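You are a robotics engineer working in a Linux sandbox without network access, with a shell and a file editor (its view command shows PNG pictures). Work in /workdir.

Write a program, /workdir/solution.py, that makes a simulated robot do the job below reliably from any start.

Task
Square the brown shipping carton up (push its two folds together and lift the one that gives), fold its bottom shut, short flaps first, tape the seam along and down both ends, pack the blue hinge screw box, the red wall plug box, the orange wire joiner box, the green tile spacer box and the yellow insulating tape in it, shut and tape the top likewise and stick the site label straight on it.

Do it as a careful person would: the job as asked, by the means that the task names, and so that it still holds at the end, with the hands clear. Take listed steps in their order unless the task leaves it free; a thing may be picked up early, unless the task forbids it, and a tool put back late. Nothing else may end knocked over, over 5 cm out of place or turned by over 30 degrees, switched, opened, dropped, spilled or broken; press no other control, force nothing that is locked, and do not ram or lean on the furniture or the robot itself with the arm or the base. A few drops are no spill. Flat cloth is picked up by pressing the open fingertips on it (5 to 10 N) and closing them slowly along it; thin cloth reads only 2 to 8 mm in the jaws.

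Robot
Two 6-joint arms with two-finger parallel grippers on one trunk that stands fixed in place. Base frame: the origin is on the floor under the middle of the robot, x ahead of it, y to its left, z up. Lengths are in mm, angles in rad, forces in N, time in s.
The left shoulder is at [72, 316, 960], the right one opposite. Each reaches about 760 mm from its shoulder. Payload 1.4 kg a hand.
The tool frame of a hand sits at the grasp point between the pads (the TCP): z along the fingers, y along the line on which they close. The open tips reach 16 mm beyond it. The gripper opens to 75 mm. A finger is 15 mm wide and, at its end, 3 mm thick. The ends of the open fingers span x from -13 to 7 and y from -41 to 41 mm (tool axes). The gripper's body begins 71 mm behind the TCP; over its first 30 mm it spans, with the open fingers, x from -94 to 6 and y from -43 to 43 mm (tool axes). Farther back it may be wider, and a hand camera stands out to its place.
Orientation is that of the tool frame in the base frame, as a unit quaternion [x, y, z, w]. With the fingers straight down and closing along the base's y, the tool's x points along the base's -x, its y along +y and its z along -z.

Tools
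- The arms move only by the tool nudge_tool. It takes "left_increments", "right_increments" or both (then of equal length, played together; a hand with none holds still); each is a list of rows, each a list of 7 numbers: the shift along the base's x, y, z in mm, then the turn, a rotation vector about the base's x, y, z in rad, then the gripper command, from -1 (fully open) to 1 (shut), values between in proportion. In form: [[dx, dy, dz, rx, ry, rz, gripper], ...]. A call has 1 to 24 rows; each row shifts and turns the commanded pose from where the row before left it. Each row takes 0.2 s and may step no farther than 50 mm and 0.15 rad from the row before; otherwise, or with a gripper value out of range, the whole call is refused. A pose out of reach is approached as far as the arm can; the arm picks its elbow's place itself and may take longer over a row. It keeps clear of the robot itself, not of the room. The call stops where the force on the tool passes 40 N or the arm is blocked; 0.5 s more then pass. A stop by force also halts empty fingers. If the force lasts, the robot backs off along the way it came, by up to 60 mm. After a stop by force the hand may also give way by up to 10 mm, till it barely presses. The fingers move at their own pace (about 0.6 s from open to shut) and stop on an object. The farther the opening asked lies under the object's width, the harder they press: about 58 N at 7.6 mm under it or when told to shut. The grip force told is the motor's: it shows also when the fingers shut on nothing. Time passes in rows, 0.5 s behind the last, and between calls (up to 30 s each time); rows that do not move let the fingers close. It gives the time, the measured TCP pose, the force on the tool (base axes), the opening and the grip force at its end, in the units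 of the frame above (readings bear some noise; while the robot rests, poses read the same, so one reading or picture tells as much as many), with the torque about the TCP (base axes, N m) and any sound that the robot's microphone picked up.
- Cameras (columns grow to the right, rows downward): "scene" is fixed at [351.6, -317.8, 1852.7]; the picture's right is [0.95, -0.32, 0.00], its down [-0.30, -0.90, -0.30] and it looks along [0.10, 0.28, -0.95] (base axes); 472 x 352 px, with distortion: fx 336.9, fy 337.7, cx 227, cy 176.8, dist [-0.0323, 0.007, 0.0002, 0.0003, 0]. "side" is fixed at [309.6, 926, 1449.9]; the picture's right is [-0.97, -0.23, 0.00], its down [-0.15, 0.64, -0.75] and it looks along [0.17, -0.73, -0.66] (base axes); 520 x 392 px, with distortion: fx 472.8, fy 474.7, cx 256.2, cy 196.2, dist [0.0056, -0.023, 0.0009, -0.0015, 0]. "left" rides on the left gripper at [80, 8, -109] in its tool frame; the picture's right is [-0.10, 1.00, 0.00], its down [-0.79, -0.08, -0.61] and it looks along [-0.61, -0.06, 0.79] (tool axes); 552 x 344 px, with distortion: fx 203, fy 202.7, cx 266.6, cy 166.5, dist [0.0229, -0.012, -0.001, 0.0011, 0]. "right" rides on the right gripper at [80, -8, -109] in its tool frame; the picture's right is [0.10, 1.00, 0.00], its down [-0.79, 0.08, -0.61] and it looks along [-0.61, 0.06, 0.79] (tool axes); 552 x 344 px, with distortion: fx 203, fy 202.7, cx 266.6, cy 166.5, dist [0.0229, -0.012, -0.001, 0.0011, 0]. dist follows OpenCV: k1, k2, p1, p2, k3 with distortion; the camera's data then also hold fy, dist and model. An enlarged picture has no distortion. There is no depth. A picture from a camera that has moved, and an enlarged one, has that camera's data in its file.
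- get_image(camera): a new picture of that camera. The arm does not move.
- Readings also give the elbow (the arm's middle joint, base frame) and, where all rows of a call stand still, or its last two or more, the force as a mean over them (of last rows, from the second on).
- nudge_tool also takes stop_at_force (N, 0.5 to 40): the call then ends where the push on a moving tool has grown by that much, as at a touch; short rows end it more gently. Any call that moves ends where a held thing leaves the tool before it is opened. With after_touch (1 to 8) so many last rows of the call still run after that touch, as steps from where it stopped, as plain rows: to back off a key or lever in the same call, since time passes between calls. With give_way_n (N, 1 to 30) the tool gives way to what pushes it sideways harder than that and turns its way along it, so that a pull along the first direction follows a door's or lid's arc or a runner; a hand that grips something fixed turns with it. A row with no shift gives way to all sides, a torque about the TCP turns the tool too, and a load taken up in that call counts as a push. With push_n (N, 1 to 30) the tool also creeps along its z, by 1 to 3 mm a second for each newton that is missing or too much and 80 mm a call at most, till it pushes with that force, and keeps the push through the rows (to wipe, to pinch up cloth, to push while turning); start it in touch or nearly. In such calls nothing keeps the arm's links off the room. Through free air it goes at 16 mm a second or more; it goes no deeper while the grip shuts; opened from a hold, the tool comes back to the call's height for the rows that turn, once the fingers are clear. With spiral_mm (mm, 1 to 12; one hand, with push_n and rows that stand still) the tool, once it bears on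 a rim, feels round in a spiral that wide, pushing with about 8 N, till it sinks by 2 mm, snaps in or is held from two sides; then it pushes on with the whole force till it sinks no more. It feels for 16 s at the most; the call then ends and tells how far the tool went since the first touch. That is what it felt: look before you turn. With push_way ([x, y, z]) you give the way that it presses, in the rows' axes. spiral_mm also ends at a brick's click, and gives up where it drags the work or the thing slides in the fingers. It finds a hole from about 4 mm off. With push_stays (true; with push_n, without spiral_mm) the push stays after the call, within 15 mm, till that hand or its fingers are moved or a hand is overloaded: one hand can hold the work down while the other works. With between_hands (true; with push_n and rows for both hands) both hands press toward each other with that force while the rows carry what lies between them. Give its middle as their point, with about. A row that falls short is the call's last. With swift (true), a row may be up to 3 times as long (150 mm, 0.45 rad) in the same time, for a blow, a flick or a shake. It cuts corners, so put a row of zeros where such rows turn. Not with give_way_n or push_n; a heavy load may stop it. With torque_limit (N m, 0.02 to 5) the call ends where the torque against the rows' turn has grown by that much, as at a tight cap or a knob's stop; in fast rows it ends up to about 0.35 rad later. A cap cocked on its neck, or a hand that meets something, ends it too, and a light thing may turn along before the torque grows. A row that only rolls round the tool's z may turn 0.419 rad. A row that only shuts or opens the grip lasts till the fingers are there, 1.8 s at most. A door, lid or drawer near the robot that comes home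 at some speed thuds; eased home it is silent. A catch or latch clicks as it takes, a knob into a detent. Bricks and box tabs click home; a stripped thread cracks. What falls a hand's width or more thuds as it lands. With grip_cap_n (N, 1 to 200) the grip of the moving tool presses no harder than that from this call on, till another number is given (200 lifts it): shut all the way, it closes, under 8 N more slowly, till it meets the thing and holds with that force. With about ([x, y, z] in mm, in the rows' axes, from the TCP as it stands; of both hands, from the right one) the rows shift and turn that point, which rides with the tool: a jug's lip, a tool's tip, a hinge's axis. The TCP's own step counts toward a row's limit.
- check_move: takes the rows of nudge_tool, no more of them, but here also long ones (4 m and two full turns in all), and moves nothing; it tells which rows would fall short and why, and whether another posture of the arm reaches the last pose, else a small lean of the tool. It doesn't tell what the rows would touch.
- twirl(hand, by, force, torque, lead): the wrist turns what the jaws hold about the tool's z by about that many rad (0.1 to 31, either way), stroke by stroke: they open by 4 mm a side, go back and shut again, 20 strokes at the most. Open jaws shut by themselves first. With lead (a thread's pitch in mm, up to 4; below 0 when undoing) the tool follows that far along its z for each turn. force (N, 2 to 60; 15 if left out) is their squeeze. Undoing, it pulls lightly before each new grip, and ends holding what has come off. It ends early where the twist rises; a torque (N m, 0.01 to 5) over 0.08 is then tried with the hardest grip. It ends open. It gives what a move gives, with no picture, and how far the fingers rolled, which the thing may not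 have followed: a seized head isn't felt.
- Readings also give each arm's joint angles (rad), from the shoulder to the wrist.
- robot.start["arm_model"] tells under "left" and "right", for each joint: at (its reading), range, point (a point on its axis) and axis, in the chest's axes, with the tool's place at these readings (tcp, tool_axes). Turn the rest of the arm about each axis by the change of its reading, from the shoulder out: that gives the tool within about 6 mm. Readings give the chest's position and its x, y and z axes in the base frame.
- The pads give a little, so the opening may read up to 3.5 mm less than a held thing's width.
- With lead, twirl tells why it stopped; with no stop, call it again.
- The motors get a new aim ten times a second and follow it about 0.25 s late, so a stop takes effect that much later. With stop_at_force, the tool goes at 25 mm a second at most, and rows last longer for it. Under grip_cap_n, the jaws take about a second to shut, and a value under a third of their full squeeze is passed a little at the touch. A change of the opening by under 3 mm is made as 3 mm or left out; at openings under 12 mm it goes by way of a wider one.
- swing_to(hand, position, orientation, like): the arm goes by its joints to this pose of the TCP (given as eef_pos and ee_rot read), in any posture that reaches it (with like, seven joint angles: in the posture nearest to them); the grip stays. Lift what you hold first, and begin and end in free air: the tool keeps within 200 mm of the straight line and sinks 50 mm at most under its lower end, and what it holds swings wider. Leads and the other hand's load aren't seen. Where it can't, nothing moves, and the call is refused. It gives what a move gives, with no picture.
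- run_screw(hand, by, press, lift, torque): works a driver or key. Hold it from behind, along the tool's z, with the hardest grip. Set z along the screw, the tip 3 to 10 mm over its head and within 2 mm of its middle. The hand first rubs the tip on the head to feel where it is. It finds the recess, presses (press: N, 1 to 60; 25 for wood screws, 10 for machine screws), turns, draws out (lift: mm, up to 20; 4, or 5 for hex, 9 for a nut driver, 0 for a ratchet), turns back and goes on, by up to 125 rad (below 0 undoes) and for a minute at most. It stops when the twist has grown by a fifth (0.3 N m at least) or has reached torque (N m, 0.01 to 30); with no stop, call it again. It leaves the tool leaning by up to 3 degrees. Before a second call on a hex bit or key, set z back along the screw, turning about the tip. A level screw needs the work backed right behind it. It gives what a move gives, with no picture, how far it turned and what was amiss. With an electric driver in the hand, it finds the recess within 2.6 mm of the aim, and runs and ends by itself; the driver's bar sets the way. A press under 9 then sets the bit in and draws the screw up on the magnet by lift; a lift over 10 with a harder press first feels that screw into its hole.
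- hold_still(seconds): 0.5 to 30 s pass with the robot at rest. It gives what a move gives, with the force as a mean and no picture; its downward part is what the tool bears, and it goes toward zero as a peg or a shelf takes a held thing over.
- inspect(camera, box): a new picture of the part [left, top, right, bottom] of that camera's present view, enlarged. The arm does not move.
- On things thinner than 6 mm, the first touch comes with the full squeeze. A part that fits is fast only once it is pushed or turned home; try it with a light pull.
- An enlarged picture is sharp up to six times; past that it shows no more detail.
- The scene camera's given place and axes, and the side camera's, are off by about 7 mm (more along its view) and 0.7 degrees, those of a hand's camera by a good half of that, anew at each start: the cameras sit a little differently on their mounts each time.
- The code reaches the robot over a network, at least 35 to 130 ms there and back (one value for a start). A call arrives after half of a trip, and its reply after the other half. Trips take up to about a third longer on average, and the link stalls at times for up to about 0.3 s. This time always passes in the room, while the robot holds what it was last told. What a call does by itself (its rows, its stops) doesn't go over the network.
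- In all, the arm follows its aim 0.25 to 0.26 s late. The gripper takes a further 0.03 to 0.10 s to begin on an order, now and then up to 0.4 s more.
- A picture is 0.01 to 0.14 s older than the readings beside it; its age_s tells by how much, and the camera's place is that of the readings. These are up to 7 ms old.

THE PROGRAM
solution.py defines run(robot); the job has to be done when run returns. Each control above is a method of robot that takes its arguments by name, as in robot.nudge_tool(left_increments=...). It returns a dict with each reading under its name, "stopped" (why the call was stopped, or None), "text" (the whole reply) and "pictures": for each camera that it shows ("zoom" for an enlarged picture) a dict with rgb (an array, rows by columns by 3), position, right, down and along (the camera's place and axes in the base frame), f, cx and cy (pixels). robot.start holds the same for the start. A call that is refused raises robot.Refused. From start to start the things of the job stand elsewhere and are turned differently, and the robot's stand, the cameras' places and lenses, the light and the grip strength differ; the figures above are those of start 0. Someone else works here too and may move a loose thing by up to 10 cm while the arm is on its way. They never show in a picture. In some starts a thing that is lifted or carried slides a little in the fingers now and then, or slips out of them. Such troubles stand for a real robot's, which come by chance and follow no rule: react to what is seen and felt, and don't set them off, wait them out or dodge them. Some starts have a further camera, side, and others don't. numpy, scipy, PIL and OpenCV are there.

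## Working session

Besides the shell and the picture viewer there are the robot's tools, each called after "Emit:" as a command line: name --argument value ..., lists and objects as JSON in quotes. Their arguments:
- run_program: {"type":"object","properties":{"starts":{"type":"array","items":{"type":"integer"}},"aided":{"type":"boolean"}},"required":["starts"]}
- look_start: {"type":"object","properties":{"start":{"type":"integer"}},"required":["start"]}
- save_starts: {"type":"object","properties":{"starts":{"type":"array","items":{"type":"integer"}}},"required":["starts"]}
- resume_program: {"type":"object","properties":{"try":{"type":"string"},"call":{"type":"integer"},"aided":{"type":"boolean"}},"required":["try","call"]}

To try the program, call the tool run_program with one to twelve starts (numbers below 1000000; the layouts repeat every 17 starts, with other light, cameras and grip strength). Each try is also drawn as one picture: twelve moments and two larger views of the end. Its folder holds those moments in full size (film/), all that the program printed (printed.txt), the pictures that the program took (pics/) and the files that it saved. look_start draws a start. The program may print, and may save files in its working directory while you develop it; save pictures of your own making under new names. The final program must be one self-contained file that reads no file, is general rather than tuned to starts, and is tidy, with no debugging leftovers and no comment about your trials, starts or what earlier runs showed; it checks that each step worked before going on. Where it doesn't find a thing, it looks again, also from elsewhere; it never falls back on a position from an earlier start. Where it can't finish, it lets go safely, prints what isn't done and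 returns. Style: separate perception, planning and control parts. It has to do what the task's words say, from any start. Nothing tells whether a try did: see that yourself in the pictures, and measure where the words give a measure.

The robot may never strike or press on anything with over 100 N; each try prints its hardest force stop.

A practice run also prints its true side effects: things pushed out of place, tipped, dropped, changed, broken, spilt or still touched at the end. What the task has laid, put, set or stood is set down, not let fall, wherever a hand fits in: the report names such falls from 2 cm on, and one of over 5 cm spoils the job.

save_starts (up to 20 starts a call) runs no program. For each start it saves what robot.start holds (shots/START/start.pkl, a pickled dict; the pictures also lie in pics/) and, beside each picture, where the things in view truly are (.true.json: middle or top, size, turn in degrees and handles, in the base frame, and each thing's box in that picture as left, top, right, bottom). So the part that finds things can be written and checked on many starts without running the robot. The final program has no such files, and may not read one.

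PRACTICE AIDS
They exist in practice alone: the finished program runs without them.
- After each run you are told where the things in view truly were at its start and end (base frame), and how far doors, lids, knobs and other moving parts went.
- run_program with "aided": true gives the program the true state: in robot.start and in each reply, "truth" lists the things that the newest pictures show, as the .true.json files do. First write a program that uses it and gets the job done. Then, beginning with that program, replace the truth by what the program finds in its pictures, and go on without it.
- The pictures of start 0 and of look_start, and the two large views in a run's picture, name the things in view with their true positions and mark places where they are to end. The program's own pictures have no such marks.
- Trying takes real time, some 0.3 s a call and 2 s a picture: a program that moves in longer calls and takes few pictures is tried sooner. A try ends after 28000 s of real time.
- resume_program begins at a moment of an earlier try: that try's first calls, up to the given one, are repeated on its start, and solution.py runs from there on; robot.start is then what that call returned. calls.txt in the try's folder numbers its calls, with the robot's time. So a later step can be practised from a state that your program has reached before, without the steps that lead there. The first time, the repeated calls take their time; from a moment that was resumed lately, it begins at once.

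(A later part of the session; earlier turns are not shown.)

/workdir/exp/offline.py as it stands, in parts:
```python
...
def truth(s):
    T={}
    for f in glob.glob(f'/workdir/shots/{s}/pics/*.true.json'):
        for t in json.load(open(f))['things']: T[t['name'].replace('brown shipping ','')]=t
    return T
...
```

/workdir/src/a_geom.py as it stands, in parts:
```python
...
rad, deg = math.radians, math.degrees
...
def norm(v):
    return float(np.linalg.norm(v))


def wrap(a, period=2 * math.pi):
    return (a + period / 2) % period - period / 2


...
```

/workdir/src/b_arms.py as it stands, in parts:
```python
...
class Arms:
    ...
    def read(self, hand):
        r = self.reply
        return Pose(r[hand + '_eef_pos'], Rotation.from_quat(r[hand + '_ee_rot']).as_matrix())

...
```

View /workdir/v/a.png

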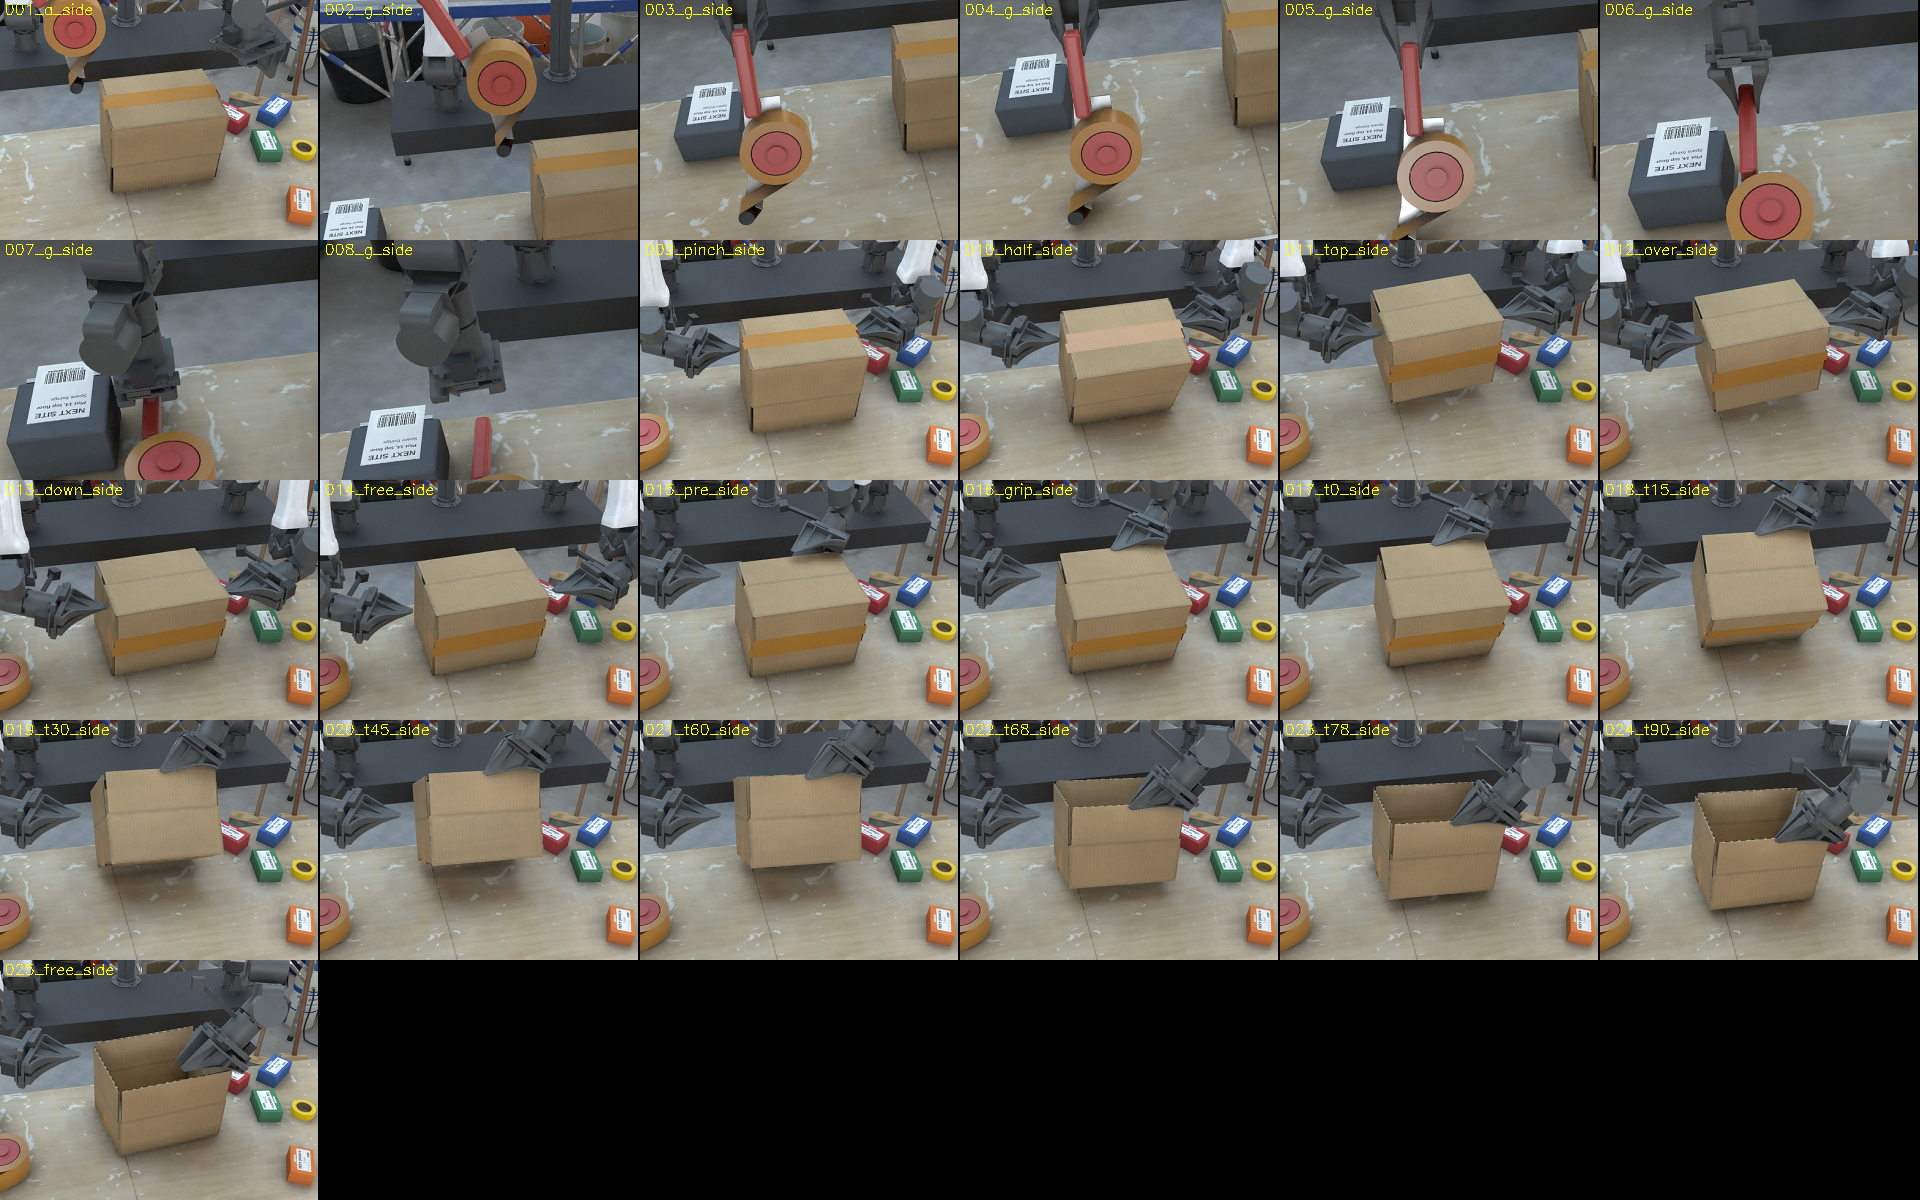

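```bash
cd /workdir
python3 - <<'E'
exec(open('exp/offline.py').read())
import os
print(sorted(int(s) for s in os.listdir('shots')))
for s in range(17):
    T=truth(s); o=[]
    for k in ('blue hinge screw box','red wall plug box','orange wire joiner box','green tile spacer box','yellow insulating tape'):
        if k not in T: o.append('   none        '); continue
        t=T[k]; c=np.array(t['centre']); d=c[:2]-(60,300); rel=wrap(t['yaw']-deg(math.atan2(d[1],d[0])),180)
        o.append('(%3d,%3d) r%3d %3d'%(c[0],c[1],norm(d),rel))
    c=T['carton']; l=T.get('site label',{})
    print('%2d'%s,' | '.join(o),'| C',c['centre'][:2],c['yaw'],'| L',l.get('centre'),l.get('yaw'))
E
```

```text
[0, 1, 2, 3, 4, 5, 6, 7, 8, 9, 10, 11, 12, 13, 14, 15, 16]
 0 (398,312) r338  65 | (418,500) r410 -35 | (703,355) r645  15 | (525,311) r465  88 | (632,482) r600  52 | C [520.0, 100.0] -90.0 | L [440.0, -415.0, 815.0] -90.0
 1 (350,421) r314  66 | (390,245) r334   7 | (492,441) r454 -51 | (606,247) r548  53 | (635,362) r578 -17 | C [470.0, 50.0] -90.0 | L [390.0, -465.0, 815.0] -90.0
 2 (430,344) r372 -47 | (298,207) r255 -47 | (410,226) r357  22 | (541,203) r490  16 | (597,291) r537   1 | C [465.0, 7.0] -100.0 | L [363.0, -529.0, 815.0] -84.0
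 3 (632,261) r573  -1 | (317,290) r257  81 | (415,285) r355 -29 | (428,180) r387 -89 | (676,352) r618  24 | C [405.0, -25.0] -73.0 | L [512.0, -556.0, 815.0] -129.0
 4 (369,294) r309 -68 | (479,466) r450 -87 | (537,361) r480 -22 | (357,452) r333  83 | (637,421) r589  58 | C [499.0, 107.0] -83.0 | L [426.0, -443.0, 815.0] -72.0
 5 (293,357) r239  22 | (255,186) r225 -32 | (459,380) r406 -33 | (366,179) r329  66 | (540,229) r485   5 | C [370.0, 0.0] -90.0 | L [290.0, -515.0, 815.0] -90.0
 6 (375,400) r330  59 | (339,281) r279  72 | (573,176) r527 -70 | (454,230) r400  22 | (524,382) r471 -74 | C [381.0, 43.0] -83.0 | L [334.0, -505.0, 815.0] -113.0
 7 (353,405) r311 -33 | (424,232) r370  14 | (457,330) r398 -77 | (617,207) r564  52 | (557,375) r502  17 | C [463.0, 18.0] -107.0 | L [349.0, -523.0, 815.0] -104.0
 8 (334,324) r275 -57 | (338,191) r298  57 | (647,234) r590 -19 | (455,246) r398  -1 | (480,332) r421  18 | C [470.0, 0.0] -90.0 | L [390.0, -515.0, 815.0] -90.0
 9 (430,354) r373  82 | (337,292) r277  66 | (633,298) r573  80 | (538,265) r479 -56 | (641,445) r598  44 | C [437.0, 26.0] -83.0 | L [450.0, -507.0, 815.0] -78.0
10 (531,406) r482 -15 | (316,202) r274  16 | (426,370) r372  74 | (559,228) r504 -63 | (271,311) r211  69 | C [435.0, -18.0] -99.0 | L [373.0, -533.0, 815.0] -115.0
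11 (291,390) r247 -64 | (340,195) r299  18 | (301,267) r243   9 | (478,179) r435  22 | (590,227) r535 -51 | C [420.0, 0.0] -90.0 | L [340.0, -515.0, 815.0] -90.0
12 (359,471) r344 -78 | (513,355) r456 -85 | (508,530) r503 -79 | (638,459) r599  52 | (354,373) r302 -17 | C [377.0, 121.0] -75.0 | L [490.0, -396.0, 815.0] -81.0
13 (246,322) r187  -1 | (274,216) r229  42 | (346,375) r295  78 | (393,260) r335  84 | (517,308) r457  14 | C [370.0, 0.0] -90.0 | L [290.0, -515.0, 815.0] -90.0
14 (431,293) r371 -55 | (434,170) r395  10 | (330,293) r270  77 | (567,261) r508  86 | (699,267) r639  86 | C [393.0, -15.0] -82.0 | L [353.0, -528.0, 815.0] -120.0
15 (299,359) r246  39 | (407,364) r352 -84 | (536,200) r486 -71 | (339,230) r287  72 | (555,367) r499 -35 | C [404.0, -20.0] -103.0 | L [403.0, -553.0, 815.0] -109.0
16 (462,410) r416 -63 | (440,245) r383   6 | (567,318) r507  -6 | (672,232) r615  47 | (634,423) r587  64 | C [520.0, 50.0] -90.0 | L [440.0, -465.0, 815.0] -90.0
```

```bash
cd /workdir; cat src/d_clear.py src/e_model.py src/f_route.py; cat exp/e4.py exp/e5.py
```

```text
# ======================================================================================
# Planning: clearance between the arms and the room
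# ======================================================================================
class Box:
    """An obstacle: a box of the given size round a pose."""

    def __init__(self, pose, size):
        self.pose, self.half = pose, np.array(size, float) / 2

    def distance(self, points):
        d = np.abs((points - self.pose.p) @ self.pose.R) - self.half
        return np.linalg.norm(np.maximum(d, 0), axis=-1) + np.minimum(d.max(-1), 0)


class Boxes:
    """Many boxes, measured against in one go."""

    def __init__(self, boxes):
        self.R = np.array([b.pose.R for b in boxes])
        self.p = np.array([b.pose.p for b in boxes])[:, None]
        self.half = np.array([b.half for b in boxes])[:, None]

    def clearance(self, balls):
        d = np.abs((balls[:, :3] - self.p) @ self.R) - self.half
        return float((np.sqrt((np.maximum(d, 0) ** 2).sum(-1)) + np.minimum(d.max(-1), 0) - balls[:, 3]).min())


def beads(a, b, radius, gap):
    """Balls (x, y, z, radius) along a line."""
    a, b = np.asarray(a, float), np.asarray(b, float)
    t = np.linspace(0, 1, max(2, math.ceil(norm(b - a) / gap) + 1))[:, None]
    return np.column_stack([a + t * (b - a), np.full(len(t), float(radius))])


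@functools.lru_cache(maxsize=None)
def hand_balls(width):
    """Balls that outline the hand in its tool frame, at an opening in mm."""
    parts = []
    for s in (-1, 1):
        inner, outer = s * (width / 2 + 1.5), s * (width / 2 + 25)
        for tip, root in (((4, inner, 14), (4, inner, -68)), ((4, inner, 14), (4, outer, -60)),
                          ((-9, inner, 14), (-25, inner, -22)), ((-25, inner, -22), (-88, inner, -66)),
                          ((-9, inner, 14), (-40, outer, -62)), ((4, outer, -62), (-88, outer, -66))):
            parts.append(beads(tip, root, 1.5, 9))
        parts += [beads((-4, s * 33, -84), (-84, s * 33, -84), 12, 16)]
    parts += [beads((x, -17, -84), (x, 17, -84), 12, 17) for x in (-4, -84)]
    parts += [beads((-44, 0, -110), (-44, 0, -166), 33, 20), beads((0, 0, -135), (80, 0, -130), 8, 12),
              beads((88, -8, -124), (88, 8, -124), 20, 16)]
    return np.vstack(parts)


def link_balls(hand, q):
    shoulder, elbow, pitch, wrist, _ = arm_frames(hand, q)
    motor = wrist + 55 * SIDE[hand] * joint_axes(hand, q)[1][4]
    return np.vstack([beads(shoulder + 0.3 * (elbow - shoulder), elbow, 42, 45), beads(elbow, pitch, 40, 40),
                      beads(pitch, motor, 38, 35), beads(wrist, motor, 34, 30)])


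def placed(balls, pose):
    return np.column_stack([pose * balls[:, :3], balls[:, 3]])


def clearance(balls, boxes):
    return min((float((b.distance(balls[:, :3]) - balls[:, 3]).min()) for b in boxes), default=999.0)


def gap_between(a, b):
    return float((cdist(a[:, :3], b[:, :3]) - a[:, 3:] - b[:, 3]).min())


TABLE = Box(Pose((600, 0, TABLE_Z - 50)), (900, 2000, 100))
TRUNK = [Box(Pose((60, 0, 870)), (160, 800, 100)), Box(Pose((40, 0, 1100)), (100, 100, 500))]


# ======================================================================================
# The things of the job
# ======================================================================================
CARD = 3.5                            # thickness of the board
HALF_L, HALF_W = 121.75, 86.75        # from the carton's middle to the mid-planes of its walls
LONG_HINGE, SHORT_HINGE = 51.0, 47.0  # from the carton's middle to the flap creases
FLAP = 86.0


def carton_boxes(pose, upper=(0, 0), lower=(0, 0)):
    """Walls and flaps of the squared carton (x along the seam); flap angles are (short, long)."""
    boxes = []
    for out, half, span, hinge, k in ((X, HALF_L, HALF_W, SHORT_HINGE, 0), (Y, HALF_W, HALF_L, LONG_HINGE, 1)):
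        for n in (out, -out):
            axes = np.column_stack([n, np.cross(Z, n), Z])
            boxes.append(Box(pose * Pose(n * half, axes), (CARD, 2 * span, 2 * hinge)))
            for up, angle in ((1, upper[k]), (-1, lower[k])):
                R = axes @ rot(Y, -up * angle)
                boxes.append(Box(pose * Pose(n * half + up * hinge * Z + R @ (up * FLAP / 2 * Z), R), (CARD, 2 * span - 8, FLAP)))
    return boxes


# ======================================================================================
# Planning: free routes in joint space
# ======================================================================================
class Blocked(Exception):
    """A step of the job can't be done."""


LEVER = vec(520, 520, 420, 280, 200, 90)  # mm that the hand moves, at most, for 1 rad of each joint
SWING_LIMIT = rad(84)
ROUTE_LOW, ROUTE_HIGH = vec(-1.4, -1, 0.45, -1.44, 0.3, -1.96), vec(1.4, 1.5, 2.7, 1.44, 2.84, 1.96)


def reach_margin(hand, pose):
    """Joint angles for a pose, and how far (rad) they are from any end or from the wrist's dead point."""
    q, margin = solve_arm(hand, pose)
    return q, min(margin, SWING_LIMIT - abs(q[4] - math.pi / 2))


class Space:
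    """What one arm, with the given outline of its hand, has to keep clear of."""

    def __init__(self, hand, outline, boxes, other_arm=None):
        self.hand, self.outline, self.other_arm = hand, outline, other_arm
        self.boxes = Boxes(list(boxes) + TRUNK + [TABLE])

    def balls(self, q):
        return np.vstack([placed(self.outline, arm_frames(self.hand, q)[4]), link_balls(self.hand, q)])

    def clearance(self, q):
        balls = self.balls(q)
        room = self.boxes.clearance(balls)
        return room if self.other_arm is None else min(room, gap_between(balls, self.other_arm))

    def fits(self, pose, margin, room):
        q, spare = reach_margin(self.hand, pose)
        return spare >= margin and self.clearance(q) >= room

    def route(self, start, goal, wanted=25.0):
        """Joint waypoints from start to goal; near a tight end the route only has to gain room."""
        ends = [(q, self.clearance(q)) for q in (start, goal)]
        rng = np.random.default_rng(1)

        def length(a, b):
            return norm((a - b) * LEVER)

        def reach(a, b):
            """The share of the straight way from a to b that is free."""
            t, last, whole = 0.0, 0.0, max(length(a, b), 1e-6)
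            while last < 1:
                q = a + t * (b - a)
                spare = self.clearance(q) - min([wanted] + [c - 2 + 0.05 * length(q, e) for e, c in ends])
                if spare < 0:
                    break
                t, last = min(1.0, t + max(8.0, 0.6 * spare) / whole), t
            return last

        def grow(tree, target):
            """Extend the tree's nearest branch toward the target; True when it gets there."""
            branch = tree[int(np.argmin(np.linalg.norm((np.array([b[-1] for b in tree]) - target) * LEVER, axis=1)))]
            share = reach(branch[-1], target)
            if share > 0:
                tree.append(branch + [branch[-1] + (share if share == 1 else 0.8 * share) * (target - branch[-1])])
            return share == 1

        def shortened(path):
            for _ in range(120):
                i, j = sorted(rng.integers(0, len(path) - 1, 2))
                whole = rng.random() < 0.5
                a, b = (path[i], path[j + 1]) if whole else (path[k] + rng.random() * (path[k + 1] - path[k]) for k in (i, j))
                if i < j and reach(a, b) == 1:
                    path = path[:i + 1] + ([] if whole else [a, b]) + path[j + 1:]
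            return path

        if reach(start, goal) == 1:
            return [goal]
        trees = [[[start]], [[goal]]]
        for turn in range(3000):
            own, other = trees[turn % 2], trees[1 - turn % 2]
            centre = own[rng.integers(len(own))][-1] if rng.random() < 0.6 else start + rng.random() * (goal - start)
            target = centre + rng.normal(size=6) * rng.uniform(20, 130) / LEVER.clip(250)
            grow(own, np.clip(target, ROUTE_LOW, ROUTE_HIGH))
            if grow(other, own[-1][-1]):
                return shortened(trees[0][-1] + trees[1][-1][-2::-1])[1:]
        raise Blocked('no free way for the %s arm' % self.hand)

    def poses(self, start, goal):
        """The route as tool poses, about a row apart."""
        out = []
        for q in self.route(start, goal):
            a, b = arm_frames(self.hand, start)[4], arm_frames(self.hand, q)[4]
            n = math.ceil(max(norm(a.p - b.p) / 36, a.angle_to(b) / 0.12, np.abs(q - start).max() / 0.14, 1))
            out += [arm_frames(self.hand, start + (q - start) * (i + 1) / n)[4] for i in range(n)]
            start = q
        return out
def body(r):
    A=Arms(r)
    A.set_grip(right=SHUT,left=SHUT)
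    aL=(1,0,-1.1); cL=Y; aR=(0.1,0.2,-1)
    A.move(right=[tip_pose((470,-220,850),aR),tip_pose((470,-220,765),aR)],left=[tip_pose((328,-25,850),aL,cL),tip_pose((326,-25,765),aL,cL)])
    touch_z(A,'right',(470,-220,753),aR,F=6)
    t=touch_z(A,'left',(326,-25,740),aL,cL); log('table',t)
    r.snap('a','left')
    z=t[2]+5.5
    g=tip_pose((324,-25,z),aL,cL); A.go('left',g); settle(A,'left',g)
    r.snap('b','left')
    A.go('left',A.aim['left'].moved(vec(24,0,0)),step=4)
    r.snap('c','left'); r.carton()
    t=A.read('left')*TIP; log(t)
    A.go('left',tp('left',(t[0],t[1],742),aL,(1,0,-8),cL),step=5)
    r.snap('d','left'); r.carton()
    A.move(right=[tip_pose((470,-220,790),aR),tip_pose((440,-300,790),aR),tip_pose((440,-300,750),aR)])
    A.go('right',tp('right',(440,-298,740),aR,(0,0,-1)),step=5)
    A.go('right',tp('right',(440,-290,741),aR,(0,3,0)),step=5)
    r.carton()
    for a in (8,15,25,40,55,70,90,105,120):
        f=a/90
        A.move(right=tp('right',(440,-120-155*np.cos(rad(a))-6*np.sin(rad(a)),738+155*np.sin(rad(a))),(0.1,0.2+0.5*f,-1),(0,2,1)),step=12)
        r.carton(a)
        if a in (25,90,120): r.snap('e','side',(470,-80,780),700)
    for a in (105,90,75,60):
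        f=a/90
        A.move(right=tp('right',(440,-120-155*np.cos(rad(a))-6*np.sin(rad(a)),738+155*np.sin(rad(a))),(0.1,0.2+0.5*f,-1),(0,0,0)),step=12)
        r.carton(a)
    A.rest(5); r.carton()
    r.snap('f','side',(470,-80,780),700)
def body(r):
    A=resume(r,7,34)
    def arc(a,F=(0,0,0),R=155):
        f=min(a,100)/90
        A.move(right=tp('right',(440,-114-R*np.cos(rad(a))-6*np.sin(rad(a)),738+R*np.sin(rad(a))),(0.1,0.2+0.5*f,-1),F),step=15)
        r.carton(a)
    for a in (45,30,15): arc(a)
    r.snap('a','side',(470,-80,780),700)
    for a in (30,50,70,90,110,130,140): arc(a,(0,1,0))
    r.snap('b','side',(470,-80,780),700)
    A.rest(5); r.carton()
    for a in (125,110,90,70,50,30): arc(a)
    r.snap('c','side',(470,-80,780),700)
```

```bash
cd /workdir && ls -la . src exp
```

```text
.:
total 112
drwxr-xr-x 10 agent agent  4096 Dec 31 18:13 .
drwxr-xr-x 22 root  root   4096 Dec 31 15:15 ..
drwxr-xr-x  2 agent agent  4096 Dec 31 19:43 __pycache__
-rwxr-xr-x  1 agent agent  2552 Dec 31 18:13 dry.py
drwxr-xr-x  2 agent agent  4096 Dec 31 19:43 exp
-rwxr-xr-x  1 agent agent   181 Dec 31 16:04 lg
-rwxr-xr-x  1 agent agent   288 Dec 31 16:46 mk.sh
drwxr-xr-x  2 agent agent  4096 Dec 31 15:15 pics
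drwxr-xr-x 53 agent agent  4096 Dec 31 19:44 runs
-rwxr-xr-x  1 agent agent  1128 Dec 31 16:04 sheet.py
drwxr-xr-x 19 agent agent  4096 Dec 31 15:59 shots
-rw-r--r--  1 agent agent 45900 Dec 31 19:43 solution.py
drwxr-xr-x  2 agent agent  4096 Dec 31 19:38 src
drwxr-xr-x  3 agent agent  4096 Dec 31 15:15 start0
drwxr-xr-x  2 agent agent  4096 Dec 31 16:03 v

exp:
total 128
drwxr-xr-x  2 agent agent  4096 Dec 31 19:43 .
drwxr-xr-x 10 agent agent  4096 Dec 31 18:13 ..
-rw-r--r--  1 agent agent  4155 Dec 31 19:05 common.py
-rw-r--r--  1 agent agent  1533 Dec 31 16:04 e1.py
-rw-r--r--  1 agent agent  1352 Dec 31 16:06 e2.py
-rw-r--r--  1 agent agent  1011 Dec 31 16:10 e3.py
-rw-r--r--  1 agent agent  1510 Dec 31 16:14 e4.py
-rw-r--r--  1 agent agent   518 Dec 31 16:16 e5.py
-rw-r--r--  1 agent agent   987 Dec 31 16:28 g1.py
-rw-r--r--  1 agent agent   554 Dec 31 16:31 g2.py
-rw-r--r--  1 agent agent  1076 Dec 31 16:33 g3.py
-rw-r--r--  1 agent agent  1090 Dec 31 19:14 h1.py
-rw-r--r--  1 agent agent   789 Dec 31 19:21 h2.py
-rw-r--r--  1 agent agent  1740 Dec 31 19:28 h3.py
-rw-r--r--  1 agent agent  1173 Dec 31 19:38 h4.py
-rw-r--r--  1 agent agent   415 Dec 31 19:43 h5.py
-rw-r--r--  1 agent agent 15758 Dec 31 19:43 lib1.py
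-rw-r--r--  1 agent agent  2001 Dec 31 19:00 offline.py
-rw-r--r--  1 agent agent   894 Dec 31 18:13 t_far.py
-rw-r--r--  1 agent agent  1592 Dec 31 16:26 t_gun.py
-rw-r--r--  1 agent agent  1018 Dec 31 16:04 t_ik.py
-rw-r--r--  1 agent agent   626 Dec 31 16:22 t_ortho.py
-rw-r--r--  1 agent agent  1207 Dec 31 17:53 t_route.py
-rw-r--r--  1 agent agent  1242 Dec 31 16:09 t_stiff.py
-rw-r--r--  1 agent agent  2363 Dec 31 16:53 t_turn.py
-rw-r--r--  1 agent agent   874 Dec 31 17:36 t_turn2.py
-rw-r--r--  1 agent agent  1218 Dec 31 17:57 t_turn3.py
-rw-r--r--  1 agent agent   461 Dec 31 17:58 t_turn4.py

src:
total 52
drwxr-xr-x  2 agent agent 4096 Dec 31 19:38 .
drwxr-xr-x 10 agent agent 4096 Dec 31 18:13 ..
-rw-r--r--  1 agent agent 5723 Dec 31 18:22 a_geom.py
-rw-r--r--  1 agent agent 4151 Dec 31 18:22 b_arms.py
-rw-r--r--  1 agent agent 2210 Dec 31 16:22 c_camera.py
-rw-r--r--  1 agent agent 3119 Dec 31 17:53 d_clear.py
-rw-r--r--  1 agent agent 1174 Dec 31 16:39 e_model.py
-rw-r--r--  1 agent agent 4376 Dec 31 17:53 f_route.py
-rw-r--r--  1 agent agent 4776 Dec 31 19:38 z_dev.py
```

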